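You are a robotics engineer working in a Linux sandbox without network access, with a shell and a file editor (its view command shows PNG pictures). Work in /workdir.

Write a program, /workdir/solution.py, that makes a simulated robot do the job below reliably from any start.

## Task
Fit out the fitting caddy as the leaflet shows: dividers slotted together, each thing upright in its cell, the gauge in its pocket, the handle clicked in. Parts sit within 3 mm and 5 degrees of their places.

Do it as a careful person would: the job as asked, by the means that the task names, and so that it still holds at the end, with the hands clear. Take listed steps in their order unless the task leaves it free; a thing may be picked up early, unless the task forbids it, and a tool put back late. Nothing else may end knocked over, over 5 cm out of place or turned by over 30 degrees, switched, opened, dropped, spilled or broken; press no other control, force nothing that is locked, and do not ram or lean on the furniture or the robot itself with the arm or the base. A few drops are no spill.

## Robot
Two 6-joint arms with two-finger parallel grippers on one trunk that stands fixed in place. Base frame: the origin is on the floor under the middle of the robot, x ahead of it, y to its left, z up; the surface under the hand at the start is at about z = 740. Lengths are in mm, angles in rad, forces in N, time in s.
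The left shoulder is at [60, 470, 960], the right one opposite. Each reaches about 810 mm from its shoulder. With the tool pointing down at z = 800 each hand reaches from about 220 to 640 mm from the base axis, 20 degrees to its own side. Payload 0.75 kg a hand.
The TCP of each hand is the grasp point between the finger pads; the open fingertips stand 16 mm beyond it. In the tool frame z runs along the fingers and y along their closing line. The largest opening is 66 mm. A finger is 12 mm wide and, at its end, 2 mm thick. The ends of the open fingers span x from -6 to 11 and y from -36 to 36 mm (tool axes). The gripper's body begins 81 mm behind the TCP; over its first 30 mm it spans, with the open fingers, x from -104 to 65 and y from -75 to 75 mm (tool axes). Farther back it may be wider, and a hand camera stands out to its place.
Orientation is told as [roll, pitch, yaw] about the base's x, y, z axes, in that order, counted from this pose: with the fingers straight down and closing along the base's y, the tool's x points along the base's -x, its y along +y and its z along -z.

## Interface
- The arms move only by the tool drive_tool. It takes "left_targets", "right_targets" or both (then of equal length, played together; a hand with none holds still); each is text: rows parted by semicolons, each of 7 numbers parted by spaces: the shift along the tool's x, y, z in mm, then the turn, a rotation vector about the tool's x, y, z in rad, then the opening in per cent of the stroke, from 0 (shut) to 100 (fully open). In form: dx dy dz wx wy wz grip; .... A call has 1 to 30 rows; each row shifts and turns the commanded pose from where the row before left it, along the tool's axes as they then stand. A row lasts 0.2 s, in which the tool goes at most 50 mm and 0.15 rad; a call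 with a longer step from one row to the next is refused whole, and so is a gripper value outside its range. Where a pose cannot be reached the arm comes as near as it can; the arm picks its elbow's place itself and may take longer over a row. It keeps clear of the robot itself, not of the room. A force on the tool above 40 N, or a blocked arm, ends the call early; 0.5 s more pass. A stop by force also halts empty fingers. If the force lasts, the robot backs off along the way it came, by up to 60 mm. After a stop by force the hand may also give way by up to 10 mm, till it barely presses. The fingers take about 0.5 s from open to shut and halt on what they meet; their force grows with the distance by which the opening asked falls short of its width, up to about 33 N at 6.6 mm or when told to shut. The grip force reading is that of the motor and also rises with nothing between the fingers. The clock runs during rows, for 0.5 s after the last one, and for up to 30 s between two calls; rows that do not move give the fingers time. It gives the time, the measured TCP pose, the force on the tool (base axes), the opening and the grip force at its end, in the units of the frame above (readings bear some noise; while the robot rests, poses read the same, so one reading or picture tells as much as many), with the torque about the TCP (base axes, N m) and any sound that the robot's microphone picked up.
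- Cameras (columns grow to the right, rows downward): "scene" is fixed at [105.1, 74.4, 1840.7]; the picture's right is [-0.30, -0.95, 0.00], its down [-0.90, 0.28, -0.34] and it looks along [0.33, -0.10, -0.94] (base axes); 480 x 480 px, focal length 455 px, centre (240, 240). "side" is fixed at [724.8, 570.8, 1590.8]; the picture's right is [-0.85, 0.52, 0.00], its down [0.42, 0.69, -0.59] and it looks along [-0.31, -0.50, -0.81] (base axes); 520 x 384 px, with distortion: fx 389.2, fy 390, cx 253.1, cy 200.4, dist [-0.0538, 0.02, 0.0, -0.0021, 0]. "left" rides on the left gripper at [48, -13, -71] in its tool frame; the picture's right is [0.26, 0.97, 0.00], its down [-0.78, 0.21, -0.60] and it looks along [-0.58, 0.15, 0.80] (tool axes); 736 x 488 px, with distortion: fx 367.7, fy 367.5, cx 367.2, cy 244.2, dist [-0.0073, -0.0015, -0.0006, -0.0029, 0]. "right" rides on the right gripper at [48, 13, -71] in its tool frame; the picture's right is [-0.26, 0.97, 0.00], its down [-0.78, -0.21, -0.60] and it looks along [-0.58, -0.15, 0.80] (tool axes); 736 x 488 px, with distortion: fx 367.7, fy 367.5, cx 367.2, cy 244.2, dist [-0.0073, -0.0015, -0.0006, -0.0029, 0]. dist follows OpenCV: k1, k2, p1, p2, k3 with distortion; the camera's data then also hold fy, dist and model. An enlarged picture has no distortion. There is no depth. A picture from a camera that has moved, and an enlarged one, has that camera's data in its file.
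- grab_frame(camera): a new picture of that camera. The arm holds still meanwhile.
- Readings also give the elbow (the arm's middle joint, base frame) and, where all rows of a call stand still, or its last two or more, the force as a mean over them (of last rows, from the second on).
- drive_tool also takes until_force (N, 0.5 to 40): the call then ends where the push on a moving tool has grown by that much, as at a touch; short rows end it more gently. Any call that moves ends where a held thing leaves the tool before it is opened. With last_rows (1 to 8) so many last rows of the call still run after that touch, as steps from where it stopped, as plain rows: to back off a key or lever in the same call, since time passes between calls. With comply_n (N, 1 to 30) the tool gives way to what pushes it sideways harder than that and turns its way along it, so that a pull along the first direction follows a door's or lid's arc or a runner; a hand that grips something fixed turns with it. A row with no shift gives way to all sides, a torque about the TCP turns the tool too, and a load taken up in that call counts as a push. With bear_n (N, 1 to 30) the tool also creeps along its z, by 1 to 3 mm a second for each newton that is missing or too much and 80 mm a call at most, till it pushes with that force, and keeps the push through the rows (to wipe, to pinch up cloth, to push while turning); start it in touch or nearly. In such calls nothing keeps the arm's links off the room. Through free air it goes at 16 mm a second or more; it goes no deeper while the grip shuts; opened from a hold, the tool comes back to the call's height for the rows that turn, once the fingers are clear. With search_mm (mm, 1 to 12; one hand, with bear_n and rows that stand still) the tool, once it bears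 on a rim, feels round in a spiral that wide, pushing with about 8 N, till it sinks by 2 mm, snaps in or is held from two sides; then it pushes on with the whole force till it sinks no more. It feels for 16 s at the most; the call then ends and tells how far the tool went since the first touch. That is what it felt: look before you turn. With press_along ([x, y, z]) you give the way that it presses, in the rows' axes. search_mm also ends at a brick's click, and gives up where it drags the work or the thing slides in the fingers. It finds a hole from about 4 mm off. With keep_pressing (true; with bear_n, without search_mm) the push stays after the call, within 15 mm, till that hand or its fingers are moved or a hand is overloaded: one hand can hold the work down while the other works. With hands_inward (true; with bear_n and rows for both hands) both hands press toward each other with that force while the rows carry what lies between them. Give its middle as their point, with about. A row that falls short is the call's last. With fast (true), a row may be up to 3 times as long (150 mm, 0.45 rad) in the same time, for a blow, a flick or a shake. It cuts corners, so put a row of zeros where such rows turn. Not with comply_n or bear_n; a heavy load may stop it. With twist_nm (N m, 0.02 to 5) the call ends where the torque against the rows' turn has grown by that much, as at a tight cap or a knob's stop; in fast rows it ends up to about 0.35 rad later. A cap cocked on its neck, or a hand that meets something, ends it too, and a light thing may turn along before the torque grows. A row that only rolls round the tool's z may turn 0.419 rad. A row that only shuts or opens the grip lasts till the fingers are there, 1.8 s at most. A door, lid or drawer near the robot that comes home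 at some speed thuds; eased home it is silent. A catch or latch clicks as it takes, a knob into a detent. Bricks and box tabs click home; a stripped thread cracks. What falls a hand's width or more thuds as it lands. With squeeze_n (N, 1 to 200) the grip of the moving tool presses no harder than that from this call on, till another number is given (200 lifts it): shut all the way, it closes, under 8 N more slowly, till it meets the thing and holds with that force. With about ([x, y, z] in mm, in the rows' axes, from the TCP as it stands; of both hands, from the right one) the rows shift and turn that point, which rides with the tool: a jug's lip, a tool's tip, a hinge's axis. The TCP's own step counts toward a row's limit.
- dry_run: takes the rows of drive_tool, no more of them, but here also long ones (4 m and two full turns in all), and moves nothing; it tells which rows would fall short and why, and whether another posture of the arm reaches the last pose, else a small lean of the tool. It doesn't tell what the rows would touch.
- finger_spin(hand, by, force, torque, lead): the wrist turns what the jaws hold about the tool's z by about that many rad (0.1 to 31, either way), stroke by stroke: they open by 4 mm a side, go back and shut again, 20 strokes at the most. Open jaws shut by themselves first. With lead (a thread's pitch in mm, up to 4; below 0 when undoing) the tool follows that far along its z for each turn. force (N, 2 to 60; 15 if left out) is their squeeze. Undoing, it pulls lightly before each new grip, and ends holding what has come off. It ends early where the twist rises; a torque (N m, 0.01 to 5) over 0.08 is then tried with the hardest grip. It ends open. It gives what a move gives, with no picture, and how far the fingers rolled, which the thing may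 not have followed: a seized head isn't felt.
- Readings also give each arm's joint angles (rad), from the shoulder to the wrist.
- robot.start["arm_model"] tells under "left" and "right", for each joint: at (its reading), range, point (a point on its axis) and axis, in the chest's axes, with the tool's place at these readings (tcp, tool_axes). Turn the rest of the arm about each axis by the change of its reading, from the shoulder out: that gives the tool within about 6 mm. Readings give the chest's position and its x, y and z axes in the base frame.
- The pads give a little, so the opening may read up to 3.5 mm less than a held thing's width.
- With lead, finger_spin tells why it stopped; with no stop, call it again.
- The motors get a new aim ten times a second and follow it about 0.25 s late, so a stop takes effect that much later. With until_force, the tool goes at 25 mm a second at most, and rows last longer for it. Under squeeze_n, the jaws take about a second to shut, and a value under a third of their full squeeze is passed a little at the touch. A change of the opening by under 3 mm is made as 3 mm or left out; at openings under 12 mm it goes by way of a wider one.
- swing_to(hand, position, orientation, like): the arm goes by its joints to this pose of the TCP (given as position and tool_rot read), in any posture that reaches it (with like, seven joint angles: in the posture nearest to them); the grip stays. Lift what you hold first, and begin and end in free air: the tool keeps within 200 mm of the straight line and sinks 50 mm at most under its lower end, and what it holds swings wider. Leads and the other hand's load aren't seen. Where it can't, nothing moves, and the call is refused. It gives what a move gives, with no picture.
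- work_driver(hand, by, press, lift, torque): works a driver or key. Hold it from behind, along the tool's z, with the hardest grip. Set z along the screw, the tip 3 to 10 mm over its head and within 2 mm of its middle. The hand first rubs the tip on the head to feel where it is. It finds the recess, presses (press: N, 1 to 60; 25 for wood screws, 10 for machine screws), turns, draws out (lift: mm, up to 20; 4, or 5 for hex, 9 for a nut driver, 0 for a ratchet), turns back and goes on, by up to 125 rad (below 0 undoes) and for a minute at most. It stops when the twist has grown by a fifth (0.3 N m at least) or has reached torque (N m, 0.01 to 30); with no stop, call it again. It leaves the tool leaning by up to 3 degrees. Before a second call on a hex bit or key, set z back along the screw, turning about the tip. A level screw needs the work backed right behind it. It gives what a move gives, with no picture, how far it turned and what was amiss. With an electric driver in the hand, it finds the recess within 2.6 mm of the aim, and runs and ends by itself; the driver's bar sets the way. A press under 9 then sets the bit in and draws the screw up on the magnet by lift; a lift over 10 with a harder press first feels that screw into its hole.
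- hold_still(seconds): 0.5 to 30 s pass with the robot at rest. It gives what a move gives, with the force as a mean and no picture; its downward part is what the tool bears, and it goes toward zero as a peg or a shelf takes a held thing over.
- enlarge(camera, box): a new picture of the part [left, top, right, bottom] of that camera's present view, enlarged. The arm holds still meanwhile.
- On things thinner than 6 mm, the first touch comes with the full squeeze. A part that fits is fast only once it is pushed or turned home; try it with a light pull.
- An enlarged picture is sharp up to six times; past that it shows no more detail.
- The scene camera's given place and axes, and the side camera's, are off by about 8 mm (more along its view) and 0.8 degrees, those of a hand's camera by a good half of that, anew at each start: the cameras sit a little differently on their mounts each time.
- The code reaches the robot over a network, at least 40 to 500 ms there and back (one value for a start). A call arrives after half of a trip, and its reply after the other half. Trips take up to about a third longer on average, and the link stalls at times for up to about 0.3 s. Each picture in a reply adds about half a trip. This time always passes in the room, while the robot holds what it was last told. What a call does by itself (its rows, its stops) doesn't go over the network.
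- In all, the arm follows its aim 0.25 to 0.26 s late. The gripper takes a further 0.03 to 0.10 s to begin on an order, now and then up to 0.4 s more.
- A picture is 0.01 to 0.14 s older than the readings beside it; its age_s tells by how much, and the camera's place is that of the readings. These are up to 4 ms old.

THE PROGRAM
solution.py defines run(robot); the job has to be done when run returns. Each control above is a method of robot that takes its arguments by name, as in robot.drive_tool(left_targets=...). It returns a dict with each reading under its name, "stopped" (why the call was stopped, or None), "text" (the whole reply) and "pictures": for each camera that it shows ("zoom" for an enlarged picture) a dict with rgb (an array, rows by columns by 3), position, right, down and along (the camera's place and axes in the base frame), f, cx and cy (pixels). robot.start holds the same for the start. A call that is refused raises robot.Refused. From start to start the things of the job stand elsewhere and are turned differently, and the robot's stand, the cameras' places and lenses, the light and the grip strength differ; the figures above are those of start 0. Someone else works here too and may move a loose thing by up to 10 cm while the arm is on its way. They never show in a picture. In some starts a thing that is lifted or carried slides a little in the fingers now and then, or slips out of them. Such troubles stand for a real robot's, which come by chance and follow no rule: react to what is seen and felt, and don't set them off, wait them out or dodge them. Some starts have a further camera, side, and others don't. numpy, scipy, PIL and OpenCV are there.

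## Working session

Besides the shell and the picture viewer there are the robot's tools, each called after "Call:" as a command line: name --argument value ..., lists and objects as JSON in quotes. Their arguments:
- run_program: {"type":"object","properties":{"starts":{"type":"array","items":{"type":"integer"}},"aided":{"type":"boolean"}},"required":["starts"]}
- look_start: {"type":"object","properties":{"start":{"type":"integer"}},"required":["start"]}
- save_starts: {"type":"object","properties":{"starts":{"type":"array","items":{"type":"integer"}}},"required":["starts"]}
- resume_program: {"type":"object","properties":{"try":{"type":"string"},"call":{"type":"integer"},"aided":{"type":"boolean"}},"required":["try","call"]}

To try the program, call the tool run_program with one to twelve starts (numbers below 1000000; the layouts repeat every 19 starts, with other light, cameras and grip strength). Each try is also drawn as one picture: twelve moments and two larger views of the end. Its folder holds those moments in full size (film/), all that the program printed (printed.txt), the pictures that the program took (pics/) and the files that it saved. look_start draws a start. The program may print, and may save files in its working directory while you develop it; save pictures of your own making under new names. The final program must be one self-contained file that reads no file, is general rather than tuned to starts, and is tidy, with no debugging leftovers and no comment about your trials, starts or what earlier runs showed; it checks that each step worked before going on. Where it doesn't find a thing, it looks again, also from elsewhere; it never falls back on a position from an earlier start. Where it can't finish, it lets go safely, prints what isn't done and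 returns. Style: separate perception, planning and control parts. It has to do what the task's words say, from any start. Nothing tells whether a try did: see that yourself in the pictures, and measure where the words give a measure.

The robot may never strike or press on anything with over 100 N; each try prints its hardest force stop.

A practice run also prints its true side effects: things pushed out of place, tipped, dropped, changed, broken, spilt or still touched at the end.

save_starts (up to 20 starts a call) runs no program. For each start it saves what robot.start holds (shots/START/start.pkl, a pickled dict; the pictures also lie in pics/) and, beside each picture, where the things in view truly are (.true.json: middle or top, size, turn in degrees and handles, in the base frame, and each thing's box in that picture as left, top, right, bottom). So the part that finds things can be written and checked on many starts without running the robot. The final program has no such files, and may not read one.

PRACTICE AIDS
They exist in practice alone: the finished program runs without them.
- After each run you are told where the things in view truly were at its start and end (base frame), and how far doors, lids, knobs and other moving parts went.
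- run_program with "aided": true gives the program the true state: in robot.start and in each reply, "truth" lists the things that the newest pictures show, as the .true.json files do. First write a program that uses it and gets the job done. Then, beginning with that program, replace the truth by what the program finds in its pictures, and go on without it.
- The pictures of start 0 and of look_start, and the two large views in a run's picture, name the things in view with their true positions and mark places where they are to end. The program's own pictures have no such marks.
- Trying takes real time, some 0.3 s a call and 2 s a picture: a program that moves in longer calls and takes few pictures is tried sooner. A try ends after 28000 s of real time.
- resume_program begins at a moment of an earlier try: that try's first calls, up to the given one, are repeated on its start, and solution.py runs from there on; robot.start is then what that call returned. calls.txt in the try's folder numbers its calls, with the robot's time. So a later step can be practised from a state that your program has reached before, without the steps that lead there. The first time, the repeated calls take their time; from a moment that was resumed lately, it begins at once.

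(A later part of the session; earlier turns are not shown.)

```bash
cd /workdir; cat lib/eyes.py lib/find.py lib/parts.py
```

```text
from arm import *

# ======================================================================================
# Perception 3: keeping track of the parts and the hands.
# ======================================================================================

PLATFORM = Body('platform', [box((-300, 180), (-640, 640), (700, 833), 'robot', drawn=False)])
TILES = [(x, y) for x in (370, 640) for y in (-450, -150, 150, 450)]
SURE = 0.3                              # the least credit at which a part counts as seen


class Eyes:
    def __init__(self, link, kit, arms):
        self.link, self.kit, self.arms = link, kit, arms
        pictures = link.reading['pictures']
        self.overhead = Frame(camera_pose(pictures['scene']))
        cameras = {'scene': self.overhead, **{arm.name: arm.camera for arm in arms}}
        self.lenses = {name: View(pictures[name], frame) for name, frame in cameras.items()}
        self.robot = [PLATFORM] + [body for arm in arms for body in (arm.hand, arm.limbs)]
        self.known = []

    def view(self, camera, points=None):
        """A new picture, enlarged on the points if there are any, with the robot masked."""
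        lens, box = self.lenses[camera], None
        if points is not None:
            pixels = lens.project(points)
            size = lens.size * np.clip((np.ptp(pixels, axis=0) / lens.size).max(), 1 / 6, 1)
            corner = np.clip((pixels.min(0) + pixels.max(0) - size) / 2, 0, lens.size - size)
            box = [int(value) for value in (*corner, *(corner + size))]
        view = View(self.link.picture(camera, box), lens.parent)
        if camera == 'scene':
            view.hide(self.robot, 0.012 * view.focal[0])
        else:
            view.hide([lens.parent.parent], 0.015 * view.focal[0])
        return view

    def family(self, root):
        return [root] + [part for part in self.known if part.parent is root]

    def standing(self):
        """The parts that rest on the table."""
        return [part for part in self.known if part.parent is None]

    def forget(self, root):
        self.known = [part for part in self.known if root not in part.chain()]

    def missing(self):
        return [part for part in self.kit.parts if part.parent is None and part not in self.known]

    def overhead_views(self):
        square = 205 * np.array([X, Y, -X, -Y])
        return [self.view('scene')] + [self.view('scene', square + [x, y, TABLE]) for x, y in TILES]

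    def find(self, roots, views, toppled=False):
        """Search the views for parts that are missing."""
        for root in roots:
            bodies = [root] + [part for part in self.kit.steps if part.parent is root]
            if search(bodies, views, self.known, root.rests if toppled else root.rests[:1]) > SURE:
                self.known += bodies

    def confirm(self, views, least_sight=0.2):
        """Follow small shifts of what stands on the table, and forget what has visibly gone."""
        for root in self.standing():
            chosen, bodies = sharpest(views, apply(root.T, root.centre), 1 + (root.radius > 60)), self.family(root)
            fit = Fit(chosen, bodies, self.known, {root: spread(3, 8 if root.radius < 60 else 1.5)[:, FLAT]})
            sure = credit(fit.explore().refine(), bodies, np.nan, least_sight)
            if not sure > SURE:
                fit.undo()
            if sure < 0.75 * SURE:
                self.forget(root)

    def glance(self):
        """Whether the loose things, as far as they are in sight from above, are still where they were."""
        things = [part for part in self.standing() if part in self.kit.things]
        if things:
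            view = self.view('scene', np.vstack([corners(part, 15) for part in things]))
            for thing in things:
                fit = Fit([view], [thing], self.known, {thing: spread(2.5, 3)[:, FLAT]}).refine((3.0, 1.5))
                sure = credit(fit, [thing], 1.0, 0.7)
                fit.undo()
                if sure < 0.6 * SURE:
                    return False
        return True

    def level_overhead(self, views):
        """Correct the overhead camera's height and tilt by the sizes and heights of the parts."""
        free = {part: spread(30, 5)[:, FLAT] for part in self.standing()}
        free[self.overhead] = spread(15, 0.8)[:, 2:5]
        return Fit(views[1:], self.known, self.known, free).refine((2.5, 2.0, 1.1))

    def calibrate(self, arm):
        """Find how the camera sits on the hand, by the edges of the open fingers against two backgrounds."""
        views = [self.lenses[arm.name], View(self.link.picture(arm.name), arm.camera)]
        fit = Fit(views, [arm.hand], [arm.hand], {arm.camera: spread([4, 4, 8], 0.3, arm.camera.T[:3, :3])})
        trials = []
        for depth in (0, -1, 1, -2, 2):
            fit.adopt(depth * np.eye(6)[2])
            trials.append((fit.explore().explore().refine().support()[0], fit.state))
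        fit.adopt(max(trials, key=lambda trial: trial[0])[1])
        return fit.refine()

    def locate(self, arm, view, freedom):
        return Fit([view], self.known, self.known + self.robot, {arm.hand: freedom}).explore().refine()

    def register(self):
        """Find both hands in the overhead camera's map, and shift the map into the robot's frame."""
        fits = [self.locate(arm, self.view(arm.name), spread(14, 2.5)) for arm in self.arms]
        offset = np.mean([arm.read[:3, 3] - arm.hand.p for arm in self.arms], axis=0) * (X + Y)
        for frame in self.standing() + [self.overhead] + [arm.hand for arm in self.arms]:
            frame.T = shift(*offset) @ frame.T
        for arm, fit in zip(self.arms, fits):
            arm.sighted(fit.doubt(arm.hand))

    def look(self, arm, part, observer, freedom):
        """See where the arm's hand and the part truly are, through its own camera and that of
        an observer. `freedom` is how far the part may be from where it is believed to be.
        Tell whether it was seen; if not, nothing is learnt."""
        watchers = [arm] + [observer] * (observer is not None)
        views = [self.view(arm.name)]
        if observer:
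            rim = along_edges(corners(self.kit.caddy, 8)[1::2], 30)
            rim = rim[np.argsort(norm(rim - part.p, axis=1))[:len(rim) // 2]]
            views.append(self.view(observer.name, np.vstack([corners(part, 28), rim])))
        others = [body for body in self.known if part not in body.chain()]
        free = {body: spread(1.5, 0.4 if body.radius > 60 else 3)[:, FLAT] for body in others
                if body.parent is None and any(view.faces(body) for view in views)}
        free.update({watcher.hand: np.linalg.cholesky(watcher.doubt) for watcher in watchers})
        free[part] = freedom
        trials = []
        for width in (1.0, 2.5):
            fit = Fit(views, self.known, self.known + self.robot, {frame: width * S for frame, S in free.items()})
            if observer:
                fit.explore([observer.hand], others)
            fit.explore([arm.hand]).explore([part]).refine()
            shares = [share for share, weight in (fit.support(part, view) for view in views) if weight > 8]
            clarity = min(shares + [fit.support()[0]])
            trials.append((clarity + fit.support()[0] - 0.01 * width, fit, fit.state, fit.support()[0], presence(fit, part)))
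            fit.undo()
            if clarity > SURE + 0.07:
                break
        _, fit, state, overall, own = max(trials, key=lambda trial: trial[0])
        self.fit = fit
        if overall < SURE or own < SURE * (0.6 if part.parent in (arm.hand, self.kit.caddy) else 1):
            return False
        fit.adopt(state)
        for watcher in watchers:
            watcher.sighted(fit.doubt(watcher.hand))
        return True

    def inspect(self, watchers):
        """Measure all that is in the caddy through these hands' cameras; tell which things are gone."""
        caddy, inside = self.kit.caddy, self.family(self.kit.caddy)[1:]
        views = [self.view(arm.name, np.vstack([corners(part, 20) for part in [caddy] + inside])) for arm in watchers]
        free = {arm.hand: 1.5 * np.linalg.cholesky(arm.doubt) for arm in watchers}
        free.update({part: 1.5 * freedom_at_rest(part) for part in [caddy] + inside})
        fit = Fit(views, [caddy] + inside, self.known + self.robot, free)
        for frame in [arm.hand for arm in watchers] + inside:
            fit.explore([frame])
        self.fit = fit.refine()
        return [part for part in inside if part in self.kit.things and presence(fit, part) < 0.6 * SURE]


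def presence(fit, part):
    """How sure it is that the part is there: by its edges, or where those are faint, by its colours too."""
    return max(fit.support(part)[0], credit(fit, [part]))


def freedom_at_rest(part):
    """How far a part may have shifted while it stood on the table, in a cell or in a slot."""
    if part.radius < 60 or part.parent is None:
        return spread(2, 2 if part.radius < 60 else 0.5)[:, FLAT]
    if part.parent.name == 'caddy':
        return spread([0.6, 0.5, 1], [1, 0.5, 0.3], part.T[:3, :3])
    return spread([1.5, 0.6, 0.3], [6 if part.parent.name == 'rack' else 1.5, 0.2, 0.3], part.T[:3, :3])


def corners(part, margin=0.0):
    """The corners of the box around a part."""
    spans = [(-part.length / 2 - margin, part.length / 2 + margin), (-part.width / 2 - margin, part.width / 2 + margin),
             (0, part.height + margin)]
    return apply(part.T, list(itertools.product(*spans)))
from fit import *

# ======================================================================================
# Perception 2: finding a part anywhere on the table.
# ======================================================================================

AREA = np.array([[190.0, -680.0], [900.0, 660.0]])      # where the table may be
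FLAT = [0, 1, 5]                                        # the twists of a thing that stays on it


def colour_match(view, bodies, scene):
    """How well the colours on the bodies' visible faces agree with the picture (0 to 1), and
    the share of their faces that is in sight."""
    centres = np.concatenate([apply(b.T, b.centres) for b in bodies])
    reach = np.concatenate([b.radii for b in bodies]) * view.focal[0] / norm(centres - view.p, axis=1)
    pixels = view.project(centres)
    low, high = (pixels - reach[:, None]).min(0), (pixels + reach[:, None]).max(0)
    grid = low + np.random.default_rng(0).random((900 if bodies[0].radius < 60 else 4000, 2)) * (high - low)
    rays = view.rays(grid)
    depth, normal, material, _ = cast(bodies, view.p, rays)
    on = np.flatnonzero(np.isfinite(depth) & (material != 'print'))
    seen = on[view.shows(grid[on], 0) & (cast(scene, view.p, rays[on])[0] > depth[on] - 0.5)]
    if len(seen) < 12:
        return 0.0, 0.0
    found = view.image[grid[seen, 1].astype(int), grid[seen, 0].astype(int)] - view.tint()
    matches = []
    for glare in (0, 0.15, 0.35):
        expected = looks(material[seen], normal[seen], glare)
        error, vivid = found - expected, norm(expected[:, 1:] - TABLE_LOOK[1:], axis=1)
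        misfit = (error[:, 0] / (0.55 - 0.3 * normal[seen, 2].clip(0))) ** 2 + (norm(error[:, 1:], axis=1) / (0.09 + 0.25 * vivid)) ** 2
        matches.append(np.exp(-0.5 * misfit).mean() * (1 - glare / 2))
    return max(matches), len(seen) / len(on)


def top_view(views, height, cell, known=()):
    """The views' features on a level grid (rows along x, columns along y); later views win."""
    coarse = (np.arange(a + 3.5 * cell, b, 8 * cell) for a, b in AREA.T)
    grid = np.stack(np.meshgrid(*coarse, [height], indexing='ij'), -1)[:, :, 0]
    plan = np.zeros((8 * grid.shape[0], 8 * grid.shape[1], 3), np.float32) + TABLE_LOOK
    for view in views:
        pixels = np.where((grid - view.p) @ view.T[:3, 2:3] > 20, view.project(grid), -1e5)
        pixels = cv2.resize(pixels.astype(np.float32), None, fx=8, fy=8)
        seen = cv2.remap(1 - view.hidden, pixels, None, cv2.INTER_NEAREST)[..., None] > 0
        np.copyto(plan, cv2.remap(view.image - view.tint(), pixels, None, cv2.INTER_LINEAR, borderMode=cv2.BORDER_REPLICATE), where=seen)
    for body in known:
        corners = apply(body.T, np.concatenate([s.segments(1e4 * X)[:, 0] for s in body.solids]))
        outline = views[0].at_height(views[0].project(corners), height)[:, :2]
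        hull = cv2.convexHull(((outline - AREA[0]) / cell)[:, ::-1].round().astype(np.int32))
        cv2.fillConvexPoly(plan, hull, TABLE_LOOK.tolist())
    return plan


def candidates(bodies, views, known, rest, count):
    """Poses for bodies[0] (the others ride on it) where the table looks most like it from above.
    `rest` is its pose when it rests at the origin."""
    root, kept = bodies[0], bodies[0].local
    root.T = rest
    half = max(norm(apply(b.T, b.centre)[:2]) + b.radius for b in bodies) + 8
    cell = 1.3 if half < 70 else 4.0
    span = cell * np.arange(-int(half / cell), int(half / cell) + 1)
    eye = 1e5 * Z
    rays = unit(np.stack(np.meshgrid(span, span, [0], indexing='ij'), -1).reshape(-1, 3) - eye)
    depth, normal, material, _ = cast(bodies, eye, rays)
    root.local = kept
    solid = np.isfinite(depth)
    height = np.median(eye[2] + (depth * rays[:, 2])[solid])
    pattern = looks(material, normal).astype(np.float32).reshape(len(span), -1, 3)
    pattern = np.log(cv2.GaussianBlur(np.exp(2 * pattern), (0, 0), 0.8)) / 2
    plan = top_view(views, TABLE + height, cell, known)
    mask = cv2.dilate(solid.reshape(len(span), -1).astype(np.float32), cv2.getStructuringElement(cv2.MORPH_ELLIPSE, (7, 7)))
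    period = root.period if tilt_of(rest) < 0.1 else 2 * np.pi
    yaws = np.arange(0, max(period, 0.01), min(4.5 * cell / half, 0.3))
    scores = 0
    for share, detail in ((0.4, False), (0.6, True)) if half < 70 else ((1.0, False),):
        a, b = ((layer - (cv2.GaussianBlur(layer, (0, 0), 2.2) if detail else TABLE_LOOK)) * np.float32([1, 2, 2])
                for layer in (plan, pattern))
        a = np.pad(a, [[len(span) // 2] * 2] * 2 + [[0, 0]])
        energy, layers = (a * a).sum(2), []
        for yaw in yaws:
            spin = cv2.getRotationMatrix2D((len(span) // 2,) * 2, yaw / DEG, 1)
            turned, within = (cv2.warpAffine(c, spin, mask.shape) for c in (b * mask[..., None], mask))
            layers.append(2 * cv2.matchTemplate(a, turned, cv2.TM_CCORR)
                          / (cv2.matchTemplate(energy, within, cv2.TM_CCORR) + (turned ** 2).sum()))
        scores += share * np.array(layers)
    best, which = np.max(scores, 0), np.argmax(scores, 0)
    found = []
    for _ in range(count):
        i, j = np.unravel_index(best.argmax(), best.shape)
        found.append((best[i, j], upright(*(AREA[0] + cell * np.array([i, j])), TABLE, yaws[which[i, j]]) @ rest))
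        cv2.circle(best, (int(j), int(i)), int(0.6 * half / cell), -1, -1)
    return found


def sharpest(views, point, count=1):
    """The views that show the point largest and well inside their frames."""
    def worth(view):
        pixel, scale = view.project(point), view.focal[0] / norm(point - view.p)
        return scale * view.shows(pixel) * np.clip(np.minimum(pixel, view.size - pixel).min() / (40 * scale), 0, 1) ** 2
    return sorted(views, key=worth, reverse=True)[:count]


def credit(fit, bodies, unseen=0.0, least_sight=0.2):
    """How sure it is (0 to 1) that the fitted bodies are where they now stand; `unseen` if
    too little of them is in sight."""
    support = np.array([fit.support(body) for body in bodies])
    colour, sight = np.array([colour_match(view, bodies, fit.bodies) for view in fit.views]).T
    if support[:, 1].sum() < 8 or sight.max() < least_sight:
        return unseen
    return np.sqrt(np.average(support[:, 0], weights=support[:, 1]) * np.average(colour, weights=sight))


def search(bodies, views, known, rests=(np.eye(4),), count=5):
    """Put bodies[0] where it fits the views best, and tell the credit of that."""
    root, trials = bodies[0], [(0.0, bodies[0].T)]
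    for rest in rests:
        starts = [T for score, T in candidates(bodies, views, known, rest, count) if score > 0.3]
        if root.period > np.pi:
            starts = [T @ upright(0, 0, 0, half_turn) for T in starts[:2] for half_turn in (0, np.pi)]
        for T in starts:
            root.T = T
            chosen = sharpest(views, apply(T, root.centre), 1 + (root.radius > 60))
            freedom = spread(4 + root.radius / 30, 8 if root.radius < 60 else 2.5)[:, FLAT]
            fit = Fit(chosen, bodies, bodies + known, {root: freedom}).explore().refine()
            trials.append((credit(fit, bodies), root.T))
    best, root.T = max(trials, key=lambda trial: trial[0])
    return best
from solids import *

# ======================================================================================
# The kit: colours and shapes of its parts, and where the leaflet puts them.
# Each part's frame lies in the middle of its foot, with x along its length.
# ======================================================================================

COLOURS = dict(table=(140, 150, 165), robot=(45, 45, 48), finger=(48, 48, 52), walnut=(100, 76, 63),
               felt=(62, 95, 80), brass=(150, 120, 42), hole=(55, 36, 12), maple=(201, 184, 148),
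               oak=(158, 122, 82), gauge=(76, 125, 198), beige=(197, 178, 147), black=(55, 54, 55),
               blue=(60, 80, 158), grey=(146, 153, 174), white=(210, 216, 212), red=(174, 60, 66),
               purple=(102, 72, 155), orange=(214, 124, 50), green=(72, 122, 88), pink=(223, 148, 186),
               yellow=(230, 201, 70), teal=(58, 143, 163), brown=(114, 90, 74), print=(150, 160, 155))

FLOOR, RIM = 6.0, 35.4                  # heights of the caddy's floor and walls
POCKET, SEAT = 22.0, 11.7               # heights of the floors of the pocket and of the sockets
LONG_SLOTS, SHORT_SLOTS = (-26, 26), (-52, 0, 52)
SOCKET = 124.0                          # half the span of the handle's legs
BAR = 99.0                              # from the ends of the legs to the bar's axis


def comb(half_length, ys, low, high, cuts):
    """Corners of the teeth that remain of a strip along x between notches with chamfered mouths."""
    neck = high - np.copysign(2.7, high - low)
    teeth = []
    for a, b in zip((None, *cuts), (*cuts, None)):
        outline = []
        for cut, side in ((a, 1), (b, -1)):
            if cut is None:
                outline += [(-side * half_length, low), (-side * half_length, high)]
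            else:
                outline += [(cut + side * 2.55, low), (cut + side * 2.55, neck), (cut + side * 3.6, high)]
        teeth.append(np.array([(x, y, z) for x, z in outline for y in ys]))
    return teeth


def divider_solids(half_length, cuts, back, notch, mouth):
    return [box((-half_length, half_length), (-2, 2), (back, notch), 'maple')] + [
        Block(tooth, 'maple') for tooth in comb(half_length, (-2, 2), notch, mouth, cuts)]


def caddy_solids():
    solids = [box((-106, 106), (-80, 80), (0, FLOOR), 'felt', drawn=False)]
    cheek = [(2, POCKET), (2, 32.3), (3, 34.9), (5.1, 34.9), (5.1, POCKET)]
    for s in (-1, 1):
        solids += [box((-114, 114), (s * 80, s * 88), (0, RIM), 'walnut'),
                   box((s * 106, s * 114), (-80, 80), (0, RIM), 'walnut'),
                   box((s * 76.7, s * 79.2), (-95.1, -91.1), (POCKET, 35), 'brass'),
                   prism([(s * y - 93.1, z) for y, z in cheek], 0, (-79.2, 79.2), 'brass'),
                   *lathe([(9.95, 0), (9.95, 35.7)], 'brass', s * SOCKET), disc(4.3, 35.72, 'hole', s * SOCKET)]
        solids += [Block(t, 'walnut') for t in comb(106, (s * 76, s * 80), FLOOR, RIM, SHORT_SLOTS)]
        solids += [Block(t[:, [1, 0, 2]], 'walnut') for t in comb(76, (s * 102.1, s * 106), FLOOR, RIM, LONG_SLOTS)]
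    return solids + [box((-79.2, 79.2), (-98.2, -88), (0, POCKET), 'brass')]


def handle_solids():
    solids = [Round((-40, 0, BAR), (40, 0, BAR), 10.2, 10.2, 'walnut', rims=())]
    bend = [(SOCKET - 17.5 + 17.5 * np.cos(a), BAR - 17.5 + 17.5 * np.sin(a)) for a in np.linspace(0, np.pi / 2, 4)]
    path = [(SOCKET, 0), *bend, (49.7, BAR)]
    for s in (-1, 1):
        solids += [Round((s * a[0], 0, a[1]), (s * b[0], 0, b[1]), 3.67, 3.67, 'brass', rims=() if a[1] else (0,))
                   for a, b in zip(path, path[1:])]
        solids.append(Round((s * 40, 0, BAR), (s * 49.7, 0, BAR), 10.2, 7.7, 'walnut', rims=(1,)))
    return solids


def reel_solids(colour):
    return (lathe([(17, 0), (17, 4.2)], 'beige') + lathe([(15.5, 4.2), (15.5, 50.8)], colour)
            + lathe([(17, 50.8), (17, 55)], 'beige')
            + [disc(14.8, 55.02, colour), disc(4.6, 55.04, 'beige'), disc(3.2, 55.06, 'hole')])


def printing(radius, height):
    """The patch of a lid that bears lettering, and so has no one colour."""
    return Round((0, 0, height), (0, 0, height + 0.1), radius, radius, 'print', drawn=False)


def pot_solids(colour, lid_radius, height):
    return (lathe([(18, 0), (18, height - 9)], colour) + lathe([(lid_radius, height - 9), (lid_radius, height)], colour)
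            + [disc(16.2, height + 0.02, 'white'), disc(15, height + 0.04, colour), printing(8, height)])


@functools.lru_cache(maxsize=None)
def hand_solids(gap, side):
    """In the tool's frame: the fingers' blades, their carriages, then the rail, the motor and
    the two camera mounts. `side` is 1 for the left hand and -1 for the right."""
    blade = [(-1.1, 0, 15.9), (8.8, 0, 15.9), (-1.1, 1.4, 15.9), (8.8, 1.4, 15.9),
             (-22, 5.5, -45), (20.4, 6.7, -45), (-14, 27.6, -45), (21.2, 27.6, -45)]
    carriage = [(-22, 5.5, -45), (25, 6, -45), (-14, 28, -45), (25, 28, -45), (30, 7, -54), (30, 34, -54),
                (-34, 7, -81), (34, 7, -81), (-30, 42, -81), (34, 42, -81)]
    solids = [Block([(x, s * (y + gap / 2), z) for x, y, z in corners], material, drawn=False)
              for corners, material in ((blade, 'finger'), (carriage, 'robot')) for s in (-1, 1)]
    for solid in solids[:2]:
        solid.edges = solid.points[[[0, 1], [0, 4], [1, 5], [3, 7]]]
    housing = [((-20, 28), (-75, 75), (-103, -81)), ((-34, 38), (-36, 36), (-225, -100)),
               ((-104, -25), (-32, 32), (-138, -103)), ((30, 65), (-13 * side - 12, -13 * side + 12), (-100, -79))]
    return solids + [box(*spans, 'robot', drawn=False) for spans in housing]


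class Part(Body):
    """A body with its size, the turn after which it looks the same (0: round), and its place
    in the caddy's frame."""

    def __init__(self, name, solids, size, period, place=None):
        super().__init__(name, solids)
        self.length, self.width, self.height = size
        self.period, self.place = period, place
        self.grip_height, self.grip_places, self.grip_rolls = self.height - 8, (0,), (0,)
        self.play, self.squeeze = (18, 6), 14       # how much wider the fingers come and go; their force
        self.rests = [np.eye(4)]                    # the ways it may rest on the table


class Kit:
    """All parts; `steps` lists the loose ones in the leaflet's order."""

    def __init__(self):
        self.caddy = Part('caddy', caddy_solids(), (268, 196, RIM), 2 * np.pi)
        self.rack = Part('rack', [box((-45, 45), (-130, 130), (0, 13.6), 'oak')], (211, 260, 34), 2 * np.pi)
        bosses = [solid for s in (-1, 1) for solid in lathe([(8.9, 5), (8.9, 22)], 'oak', s * SOCKET)]
        self.stand = Part('stand', [box((-135, 135), (-25, 25), (0, 5), 'oak'), *bosses], (270, 50, 5), np.pi)
        longs = [Part(f'long divider {i + 1}', divider_solids(105.5, SHORT_SLOTS, 0, 13.7, 28), (211, 4, 28), np.pi,
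                      shift(0, y, FLOOR)) for i, y in enumerate(LONG_SLOTS)]
        shorts = [Part(f'short divider {i + 1}', divider_solids(79.5, LONG_SLOTS, 28, 14.3, 0), (159, 4, 28), np.pi,
                       upright(x, 0, FLOOR, np.pi / 2)) for i, x in enumerate(SHORT_SLOTS)]
        self.gauge = Part('gauge', [box((-75, 75), (-1.5, 1.5), (0, 32), 'gauge')], (150, 3, 32), np.pi, shift(0, -93.1, POCKET))
        self.handle = Part('handle', handle_solids(), (255, 20, BAR + 10), np.pi, shift(0, 0, SEAT))
        reels = [(f'{colour} reel', reel_solids(colour), 34, 55) for colour in 'black blue grey white red purple'.split()]
        others = [
            ('needle case', lathe([(16.1, 0), (16.1, 34)], 'orange')
             + lathe([(17.3, 34), (17.3, 49.8), (12.8, 54.5), (4, 57)], 'orange'), 35, 57),
            ('button pot', pot_solids('green', 19, 48), 38, 48),
            ('pincushion', lathe([(19.2, 0), (19.2, 22.1)], 'walnut')
             + lathe([(19.2, 22.1), (17.8, 33), (14.2, 41), (5, 46.3)], 'pink'), 38.4, 45),
            ('yellow pot', lathe([(19.1, 0), (19.1, 39), (16.3, 44)], 'yellow'), 38, 44),
            ('chalk box', [box((-18.9, 18.9), (-18.9, 18.9), (0, 47.5), 'teal'), printing(13, 47.5)], 37.8, 47.5),
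            ('pin pot', pot_solids('brown', 18.6, 44), 37.2, 44)]
        cells = [shift(x, y, FLOOR) for y in (52, 0, -52) for x in (-78, -26, 26, 78)]
        self.things = [Part(name, solids, (width, width, height), np.pi / 2 * (name == 'chalk box'), cell)
                       for (name, solids, width, height), cell in zip(reels + others, cells)]
        self.dividers = longs + shorts
        for part in longs:
            part.grip_places = (-15, -36, 15)
        for part in shorts:
            part.grip_places = (0, -48)
        for part in self.dividers + [self.gauge]:
            part.play, part.squeeze, part.tip, part.setback = (32, 12), 200, part.length / 2, 1.5
            part.groping = (0, 1.5)
        self.gauge.grip_places, self.gauge.setback, self.gauge.groping = (0, -25), 4.0, (0, 2.5)
        self.handle.grip_height, self.handle.play, self.handle.tip, self.handle.setback = BAR, (26, 20), SOCKET, 0.0
        self.handle.squeeze, self.handle.groping = 200, (2.2, 2.2)
        self.handle.grip_rolls = np.array([0, 15, -15, 30, -30, 42, -42, 54, -54]) * DEG
        self.things[6].grip_height, self.things[8].grip_height = 45, 34      # below their domes
        for thing in self.things:
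            thing.rests.append(pose(turn(Y * np.pi / 2), (-thing.height / 2, 0, thing.width / 2)))
        self.plates = [self.gauge, shorts[0], longs[0], shorts[1], shorts[2], longs[1]]
        for slot, plate in enumerate(self.plates):
            plate.parent, plate.local = self.rack, shift(0, 42 * slot - 105, 6)
        self.handle.parent, self.handle.local = self.stand, shift(0, 0, 5)
        self.steps = self.dividers + self.things + [self.gauge, self.handle]
        self.parts = [self.caddy, self.rack, self.stand] + self.steps
```

```bash
cd /workdir; cat lib/fit.py lib/dbg.py
```

```text
from parts import *

# ======================================================================================
# Perception 1: cameras, and fitting the parts' edges to pictures.
# ======================================================================================


def features(rgb):
    """Log brightness and two log colour ratios: their steps don't depend on exposure or cast."""
    logs = np.log(np.asarray(rgb, np.float32) + 14)
    return logs @ np.array([[0.3, 1, 0], [0.5, -1, 1], [0.2, 0, -1]], np.float32)


TABLE_LOOK = features(COLOURS['table'])


def looks(materials, normals, glare=0.0):
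    """The features expected of these faces: the light comes from above, and may glare."""
    up = np.maximum(normals[:, 2:], 0)
    rgb = np.reshape([COLOURS[m] for m in materials], (-1, 3))
    return features(rgb + glare * up * (240 - rgb)) + 0.35 * (up - 1) * X


def camera_pose(picture):
    axes = np.array([picture['right'], picture['down'], picture['along']], float).T
    return pose(nearest_rotation(axes), picture['position'])


class View(Frame):
    """A picture with its lens; it rides on the camera's frame (axes: right, down, along)."""

    def __init__(self, picture, camera=None):
        super().__init__(camera.T if camera else camera_pose(picture), camera)
        self.rgb = np.ascontiguousarray(picture['rgb'], np.uint8)
        self.size = np.array(self.rgb.shape[1::-1])
        self.focal = np.array([picture['f'], picture.get('fy', picture['f'])])
        self.middle = np.array([picture['cx'], picture['cy']]) - 0.5
        self.dist = np.array(picture.get('dist', np.zeros(5)), float)
        self.image = features(cv2.GaussianBlur(self.rgb.astype(np.float32), (0, 0), 0.7))
        self.hidden = np.zeros(self.rgb.shape[:2], np.uint8)    # where the robot is in the way
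        self.added = None

    def project(self, points):
        local = apply(inv(self.T), points)
        x, y = (np.clip(local[..., i] / np.maximum(local[..., 2], 1e-3), -2.5, 2.5) for i in (0, 1))
        k1, k2, p1, p2, k3 = self.dist
        r = x * x + y * y
        gain = 1 + r * (k1 + r * (k2 + r * k3))
        bent = np.stack([x * gain + 2 * p1 * x * y + p2 * (r + 2 * x * x),
                         y * gain + 2 * p2 * x * y + p1 * (r + 2 * y * y)], -1)
        return bent * self.focal + self.middle

    def rays(self, pixels):
        flat = (np.reshape(pixels, (-1, 1, 2)) - self.middle) / self.focal
        if self.dist.any():
            flat = cv2.undistortPoints(flat, np.eye(3), self.dist)
        return unit(np.c_[flat[:, 0], np.ones(len(flat))]) @ self.T[:3, :3].T

    def at_height(self, pixels, height):
        rays = self.rays(pixels)
        return self.p + rays * (height - self.p[2]) / np.minimum(rays[:, 2:], -1e-3)

    def shows(self, pixels, margin=3):
        inside = ((pixels > margin) & (pixels < self.size - 1 - margin)).all(-1)
        x, y = (np.clip(pixels[..., i], 0, self.size[i] - 1).astype(int) for i in (0, 1))
        return inside & (self.hidden[y, x] == 0)

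    def faces(self, body):
        """Whether any of the body may lie within the picture."""
        x, y, z = apply(inv(self.T) @ body.T, body.centre)
        low, high = -self.middle / self.focal, (self.size - self.middle) / self.focal
        beyond = np.r_[(low * z - [x, y]) / np.hypot(1, low), ([x, y] - high * z) / np.hypot(1, high)]
        return beyond.max() < body.radius

    def tint(self):
        """What light and exposure add to the features, judged by the table top."""
        if self.added is None:
            pixels = np.stack(np.meshgrid(*(np.arange(4, n - 4, 9) for n in self.size)), -1).reshape(-1, 2)
            x, y, _ = self.at_height(pixels, TABLE).T
            excess = self.image[pixels[:, 1], pixels[:, 0]] - TABLE_LOOK
            likely = self.shows(pixels) & (norm(excess[:, 1:], axis=1) < 0.22) & (excess[:, 0] > -0.9)
            weight = likely * np.where((abs(x - 450) < 200) & (abs(y) < 600), 1, 0.05) + 1e-6
            self.added = np.quantile(excess, 0.5, axis=0, weights=weight, method='inverted_cdf')
        return self.added

    def hide(self, bodies, margin):
        """Mask what these bodies cover, and `margin` pixels around it."""
        cell = 6
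        cols, rows = (np.arange(cell / 2, n + cell / 2, cell) for n in self.size)
        rays = self.rays(np.stack(np.meshgrid(cols, rows), -1))
        covered = np.isfinite(cast(bodies, self.p, rays)[0]).reshape(len(rows), -1).astype(np.uint8)
        covered = covered.repeat(cell, 0).repeat(cell, 1)[:self.size[1], :self.size[0]]
        self.hidden |= cv2.dilate(covered, np.ones((2 * int(margin) + 1,) * 2, np.uint8))


class Edges:
    """Points on the edges of a body that a view should show, with the colour step expected
    across each; `bodies` are all that may hide it or lie behind it. Offsets are counted in
    grains: pixels, but no finer than the models are true."""

    GRAIN = 0.42

    def __init__(self, view, body, bodies, spacing=7.0):
        def grain_at(places):
            return np.maximum(self.GRAIN * view.focal[0] / norm(places - view.p, axis=1), 1)

        self.view, self.body = view, body
        eye = apply(inv(body.T), view.p)
        ends = apply(body.T, np.concatenate([s.segments(eye) for s in body.solids]))
        along = ends[:, 1] - ends[:, 0]
        lengths = norm(np.diff(view.project(ends), axis=1)[:, 0], axis=1) / grain_at(ends.mean(1))
        counts = np.clip(np.round(lengths / spacing), lengths > 0.7, 120).astype(int)
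        line = np.repeat(np.arange(len(ends)), counts)
        part = (np.arange(len(line)) - (np.cumsum(counts) - counts)[line] + 0.5) / counts[line]
        points = ends[line, 0] + along[line] * part[:, None]
        pixels, distance = view.project(points), norm(points - view.p, axis=1)
        keep = np.flatnonzero(view.shows(pixels) & ((points - view.p) @ view.T[:3, 2] > 15))
        keep = keep[cast(bodies, view.p, unit(points[keep] - view.p))[0] > distance[keep] - 0.3]
        self.count = len(keep)
        if not self.count:
            return
        line, points, pixels = line[keep], points[keep], pixels[keep]
        across = unit(view.project(points + 0.1 * unit(along[line])) - pixels) @ [[0, 1], [-1, 0]] * grain_at(points)[:, None]
        (d0, n0, m0, _), (d1, n1, m1, _) = (cast(bodies, view.p, view.rays(pixels + side * across))
                                            for side in (-1.3, 1.3))
        gap = abs(np.minimum(d0, 1e4) - np.minimum(d1, 1e4))
        plain = m0 == m1
        use = (~plain | ((n0 * n1).sum(1) < 0.6) | (gap > 12)) & (m0 != 'robot') & (m1 != 'robot')
        self.count = use.sum()
        self.line, self.part = line[use], part[keep][use]
        self.local = apply(inv(body.T), points[use])
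        self.pixels, self.across = pixels[use], across[use]
        self.normal = self.across / (self.across ** 2).sum(1, keepdims=True)
        self.step = looks(m1[use], n1[use]) - looks(m0[use], n0[use])
        self.weight = np.where(plain[use], 0.4, 1.0) * np.minimum(1, 1.5 * lengths / counts.clip(1) / spacing)[self.line]

    def offsets(self):
        """How far each point has moved along its normal since it was laid out."""
        return ((self.view.project(apply(self.body.T, self.local)) - self.pixels) * self.normal).sum(1)

    def slopes(self, frame):
        """The offsets per twist of a frame that carries the view or the body."""
        sign = (frame in self.body.chain()) - (frame in self.view.chain())
        points = apply(self.body.T, self.local)
        moved = self.view.project(points + 0.05 * np.eye(3)[:, None]) - self.view.project(points)
        g = (moved * self.normal).sum(2).T / 0.05 * sign
        return np.c_[g, np.cross(points - frame.p, g)]

    def search(self, reach):
        """Find the likeliest few edges in the picture along each normal, within `reach`."""
        places = np.arange(-int(reach) - 3, int(reach) + 4, dtype=float)
        grid = self.pixels[:, None] + places[:, None] * self.across[:, None]
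        tangent = (self.across @ [[0, 1], [-1, 0]])[:, None]
        profile = sum(cv2.remap(self.view.image, (grid + k * tangent).astype(np.float32), None, cv2.INTER_LINEAR,
                                borderMode=cv2.BORDER_REPLICATE) for k in (-1.6, 0, 1.6)) / 3
        sharp = norm((profile[:, 2:] - profile[:, :-2]) * [1, 0.6, 0.6], axis=2)
        before, here, after = sharp[:, 1:-3], sharp[:, 2:-2], sharp[:, 3:-1]
        step = (profile[:, 6:] + profile[:, 5:-1] - profile[:, 1:-5] - profile[:, :-6]) / 2
        expected = self.step[:, None]
        slack = np.c_[0.45 + 0.4 * abs(self.step[:, :1]), 0.12 + 0.4 * norm(self.step[:, 1:], axis=1)[:, None] * [1, 1]]
        likeness = np.exp(-0.5 * (((step - 0.85 * expected) / slack[:, None]) ** 2).sum(2))
        alike = (step * expected * [1, 3, 3]).sum(2) >= -0.02
        merit = here ** 2 / (here ** 2 + 0.05 ** 2) * (0.1 + 0.9 * likeness) * np.where(alike, 1, 0.4)
        merit *= (here >= before) & (here > after) & self.view.shows(grid[:, 3:-3])
        fine = places[3:-3] + 0.5 * (after - before) / np.maximum(2 * here - before - after, 1e-6)
        best = np.argsort(-merit, axis=1)[:, :2 + int(reach) // 8]
        self.found, self.merit = np.take_along_axis(fine, best, 1), np.take_along_axis(merit, best, 1)

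    def match(self, offsets, blur):
        """For offsets (..., points): the misfit to the best edge nearby, and how good that is."""
        misfit = self.found - offsets[..., None]
        merit = self.merit * np.exp(-0.5 * (misfit / blur) ** 2)
        best = merit.argmax(-1)[..., None]
        return np.take_along_axis(misfit, best, -1)[..., 0], np.take_along_axis(merit, best, -1)[..., 0] * self.weight

    def score(self, offsets, blur):
        """Summed merit for each row of offsets, by table."""
        cell = blur / 3
        half = int((abs(self.found[self.merit > 0]).max(initial=1) + 3 * blur) / cell)
        table = self.match(np.arange(-half, half + 1)[:, None] * cell + np.zeros(self.count), blur)[1]
        return table[np.clip(offsets / cell + half + 0.5, 0, 2 * half).astype(int), np.arange(self.count)].sum(1)


class Fit:
    """Moves the `free` views and bodies ({frame: spread}) until the edges of the `targets`
    lie on those in the views."""

    STIFFNESS = 0.35        # what one well matched edge point counts against the prior

    def __init__(self, views, targets, bodies, free):
        self.views, self.targets, self.bodies, self.free = views, targets, bodies, free
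        self.prior = {frame: (frame.T, frame.local @ inv(frame.T)) for frame in free}
        bounds = np.cumsum([0] + [S.shape[1] for S in free.values()])
        self.columns = {frame: slice(a, b) for frame, a, b in zip(free, bounds, bounds[1:])}
        self.state = np.zeros(bounds[-1])
        self.information = np.eye(bounds[-1])
        self.edges = []

    def lay_out(self, frames, targets, spacing):
        """The edges of the targets in each view that one of the frames moves against them."""
        edges = (Edges(view, body, self.bodies, spacing) for view in self.views for body in targets
                 if (set(view.chain()) ^ set(body.chain())) & set(frames) and view.faces(body))
        self.edges = [e for e in edges if e.count > 2]

    def slopes(self, edges):
        J = np.zeros((edges.count, len(self.state)))
        for frame in edges.view.chain() + edges.body.chain():
            if frame in self.free:
                J[:, self.columns[frame]] = edges.slopes(frame) @ self.free[frame]
        return J

    def adopt(self, state):
        self.state = state
        for frame, S in self.free.items():
            T, to_parent = self.prior[frame]
            frame.set_local(to_parent @ nudged(T, S @ state[self.columns[frame]]))

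    def undo(self):
        self.adopt(0 * self.state)

    def explore(self, frames=None, targets=None):
        """Search widely for some of the frames, by some of the edges: a population of poses is
        narrowed down on ever sharper edges."""
        self.lay_out(frames or self.free, targets or self.targets, 11.0)
        if not self.edges:
            return self
        active = np.r_[tuple(self.columns[frame] for frame in frames or self.free)]
        slopes, origin = [self.slopes(e)[:, active] for e in self.edges], -self.state[active]
        for e, J in zip(self.edges, slopes):
            e.search(min(3 * np.percentile(norm(J, axis=1), 90) + 4, 110))
        J = np.vstack(slopes)
        gram, eye = J.T @ J / len(J), np.eye(len(active))
        random = np.random.default_rng(0)
        crowd = np.vstack([0 * origin, 1.3 * random.normal(size=(1500, len(eye)))])
        blur = max(np.sqrt(np.trace(gram)) / 3, 1.5)
        while True:
            crowd = self.climb(self.best(crowd, origin, slopes, blur, 20, gram), origin, slopes, blur)
            if blur <= 1.5:
                break
            jitter = np.linalg.cholesky(np.linalg.inv(2 * eye + 2 * gram / blur ** 2))
            crowd = np.vstack([crowd, crowd.repeat(30, 0) + random.normal(size=(30 * len(crowd), len(eye))) @ jitter.T])
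            blur = max(blur / 2, 1.5)
        state = self.state.copy()
        state[active] += self.best(crowd, origin, slopes, blur, 1, gram)[0]
        self.adopt(state)
        return self

    def best(self, crowd, origin, slopes, blur, count, gram):
        """The highest scoring poses that differ from one another in the picture."""
        score = sum(e.score(crowd @ J.T, blur) for e, J in zip(self.edges, slopes))
        score = self.STIFFNESS * score - 0.5 * ((crowd - origin) ** 2).sum(1)
        crowd, chosen = crowd[np.argsort(-score)], []
        while len(crowd) and len(chosen) < count:
            chosen.append(crowd[0])
            apart = crowd - crowd[0]
            crowd = crowd[((apart @ gram) * apart).sum(1) > (0.7 * blur) ** 2]
        return np.array(chosen)

    def climb(self, crowd, origin, slopes, blur, rounds=4):
        J = np.vstack(slopes)
        for _ in range(rounds):
            misfit, merit = np.concatenate([e.match(crowd @ S.T, blur) for e, S in zip(self.edges, slopes)], 2)
            weighted = J.T * (merit * self.STIFFNESS / blur ** 2)[:, None]
            information = weighted @ J + np.eye(J.shape[1])
            pull = weighted @ misfit[..., None] - (crowd - origin)[..., None]
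            crowd = crowd + np.linalg.solve(information, pull)[..., 0]
        if J.shape[1] == len(self.state):
            self.information = information[0]
        return crowd

    def refine(self, blurs=(2.0, 1.1)):
        for blur in blurs:
            self.lay_out(self.free, self.targets, 7.0)
            if not self.edges:
                break
            for e in self.edges:
                e.search(3 * blur + 2)
            slopes = [self.slopes(e) for e in self.edges]
            self.adopt(self.state + self.climb(0 * self.state[None], -self.state, slopes, blur, 6)[0])
        return self

    def support(self, body=None, view=None):
        """Of the edges that should show: the share that was found, and their weight."""
        chosen = [e for e in self.edges if body in (None, e.body) and view in (None, e.view)]
        total = sum(e.weight.sum() for e in chosen)
        return sum(e.match(e.offsets(), 1.3)[1].sum() for e in chosen) / max(total, 1e-6), total

    def doubt(self, frame):
        """Covariance of the frame's twist."""
        S, columns = self.free[frame], self.columns[frame]
        return S @ np.linalg.inv(self.information)[columns, columns] @ S.T
"""Development only."""
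import os,sys;os.environ['OMP_NUM_THREADS']='1'
from job import *
from dev import draw,mont,time
import rec,pickle,traceback
S=np.array([1,1,1,57.3,57.3,57.3])
class Dev(Job):
    LIMIT=4500
    KEEP=('rack_drawn','troubled')
    def __init__(s,robot):
        if not isinstance(robot,rec.Replay): robot=rec.Recorder(robot)
        super().__init__(robot);s.robot=robot;s.k=0;s.start_path=os.path.abspath('rec.pkl');os.makedirs('dbg',exist_ok=True);s.direct=True;s.grip=np.eye(4)
        nt=s.planner.next_transfer;pic=s.link.picture;s.pics=[];s.snap=True;s.t0=time.time()
        def picture(*a):
            if time.time()-s.t0>s.LIMIT: raise rec.End('watchdog')
            s.pics=s.pics[-9:]+[pic(*a)];return s.pics[-1]
        s.link.picture=picture
        def next_transfer(part):
            s.way,s.direct=way,direct=nt(part);g=way.grip
            if way.arm: print(part.name,way.arm.name,'direct' if direct else 'HANDOVER','cost %.1f lean %.0f x %.0f'%(way.cost,np.degrees(np.arccos(-g[2,2]))*np.sign(g[0,2]+1e-6),apply(g,PADS)[0]),'cpu %.0f t %.0f'%(time.process_time(),s.link.reading['t']),flush=True)
            return way,direct
        s.planner.next_transfer=next_transfer
    def shot(s,tag):
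        f=s.eyes.fit;s.k+=1
        cv2.imwrite('dbg/%03d.jpg'%s.k,np.hstack([cv2.resize(draw(f,v),(736,488)) for v in f.views]),[cv2.IMWRITE_JPEG_QUALITY,85])
        return '#%d c%d %s'%(s.k,s.robot.n,tag)
    def approach(s,arm,part,grip): s.grip=grip;super().approach(arm,part,grip)
    def see(s,arm,part,observer=None,loose=1.0):
        fr=sys._getframe(1);fr=fr.f_back if fr.f_code.co_name in('measure','see') else fr;tag=fr.f_code.co_name[:5]+str(fr.f_lineno)
        st=s.state();s.pics=[]
        try: super().see(arm,part,observer,loose)
        finally:
            s.debug(tag,arm,part);st.update(k=s.k,tag=tag,args=(arm.name,part.name,observer and observer.name,loose),pics=rec.pack({'pictures':dict(enumerate(s.pics))}),grip=s.grip)
            if s.snap: pickle.dump(st,open('looks.pkl','ab'))
    def debug(s,tag,arm,part):
        f=s.eyes.fit;o=s.shot(tag)+' sup '+'/'.join('%.2f'%f.support(part,v)[0] for v in f.views)+' all '+'/'.join('%.2f'%f.support(None,v)[0] for v in f.views)
        if part.place is None: print(' ',o);return
        goal=s.kit.caddy.T@part.place if s.direct else s.way.goal;P=shift(*apply(s.grip,PADS))
        e=twist_between(np.eye(4),inv(part.T@s.grip)@arm.hand.T) if tag[:5]=='appro' else misplacement(part,goal)
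        if arm.held: o+=' gap %.1f sl %s'%(arm.gap,(twist_between(inv(s.grip)@P,part.local@P)*S).round(1))
        print(' ',o,(e*S).round(1),flush=True)
    def slide_rack(s,d): print('SLIDE RACK',d);super().slide_rack(d)
    def review(s):
        old={b:b.T for b in s.eyes.known};print('REVIEW c%d'%s.robot.n);super().review()
        for b in s.kit.parts:
            if b not in s.eyes.known: print('   missing',b.name)
            elif b.parent is None and (b not in old or norm(b.p-old[b][:3,3])>4): print('   found',b.name,b.p.round(),'tilt %.0f'%(tilt_of(b.T)/DEG),'moved',round(norm(b.p-old[b][:3,3])) if b in old else '?')
    def inspect(s):
        super().inspect();f=s.eyes.fit;print('INSPECT',s.shot(''),'caddy %.2f'%f.support(s.kit.caddy)[0])
        for p in s.kit.steps:
            if p in f.targets: print('   %-16s %.2f %4.0f'%(p.name,*f.support(p)),(misplacement(p,s.kit.caddy.T@p.place)*S).round(1),'' if s.in_place(p) else 'NOT IN PLACE')
    def insist(s,*a):
        n=s.robot.n;r=super().insist(*a)
        if s.robot.n>n: s.save()
        return r
    def advance(s,part):
        s.tries=getattr(s,'tries',collections.Counter());s.tries[part]+=1
        if s.tries[part]>1: s.save()
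        if s.tries[part]>5: raise rec.End('too many tries')
        try: super().advance(part)
        except Hopeless as e: raise rec.End(str(e))
    def seek(s,part):
        s.save();print('SEEK',part.name);super().seek(part)
    def state(s):
        return dict(parts={b.name:(b.T,b.parent.name if b.parent else None) for b in s.kit.parts},known=[b.name for b in s.eyes.known],overhead=s.eyes.overhead.T,table=s.planner.table,
            arms=[(a.camera.local,a.error.samples,a.friction.bias,a.aim,a.aim_known,a.opening,a.squeeze,a.held.name if a.held else None) for a in s.arms],
            reading={k:v for k,v in s.link.reading.items() if k!='pictures'},start=s.start_path,n=s.robot.n,clicked=s.link.clicked,extra={k:getattr(s,k) for k in s.KEEP})
    def save(s):
        pickle.dump(s.state(),open('state_%d.pkl'%s.robot.n,'wb'));print('  saved at call',s.robot.n)
def resumed(robot,path,cls=None):
    st=pickle.load(open('/workdir/runs/'+path,'rb')) if isinstance(path,str) else path
    J=(cls or Dev)(rec.Replay(st['start']));J.start_path=st['start'];J.link.reading=st['reading']
    if robot: J.robot=J.link.robot=robot if isinstance(robot,rec.Replay) else rec.Recorder(robot)
    J.robot.n=st['n'];J.link.clicked=st.get('clicked',False)
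    by={b.name:b for b in J.kit.parts+[a.hand for a in J.arms]}
    for a,(cam,samples,bias,a.aim,a.aim_known,a.opening,a.squeeze,held) in zip(J.arms,st['arms']):
        a.friction.bias=bias*(abs(bias).max()<.1);a.camera.local=cam;a.error.samples=samples[:-1];a.error.add(*samples[-1][:3]);a.held=by.get(held);a.refresh()
    for b in J.kit.parts: b.parent=None;b.T=st['parts'][b.name][0]
    for b in J.kit.parts: b.ride(by.get(st['parts'][b.name][1]))
    J.eyes.known=[by[n] for n in st['known']];J.eyes.overhead.T=st['overhead'];J.planner.table=st['table']
    for k,v in st['extra'].items(): setattr(J,k,v)
    return J

def main(robot,path=None,todo=None,cls=None):
    J=resumed(robot,path,cls) if path else (cls or Dev)(robot)
    for a in J.arms:
        def press(q,f,a=a,p=a.press):
            try: p(q,f)
            finally: print('   press',f[2],'force',a.force,'moved',(twist_between(a.kinematics.forward(q),a.read)*S).round(1),'gap',a.gap,J.link.reading.get('heard'))
        a.press=press
    try:
        try: todo(J) if todo else J.assemble() if path else J.work()
        except Hopeless as e: print('Stopping',e)
        J.once(J.withdraw)
    except rec.End as e: print('END',e)
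    except Exception: print(traceback.format_exc())
    print({k:(n,round(t)) for k,(n,t) in rec.TIMES.items()})
    print('UNDONE',[p.name for p in J.kit.steps if not J.in_place(p)],'calls',J.robot.n,'t %.0f real %.0f cpu %.0f'%(J.link.reading['t'],time.time()-J.t0,time.process_time()))
    print('\n'*1200)
```

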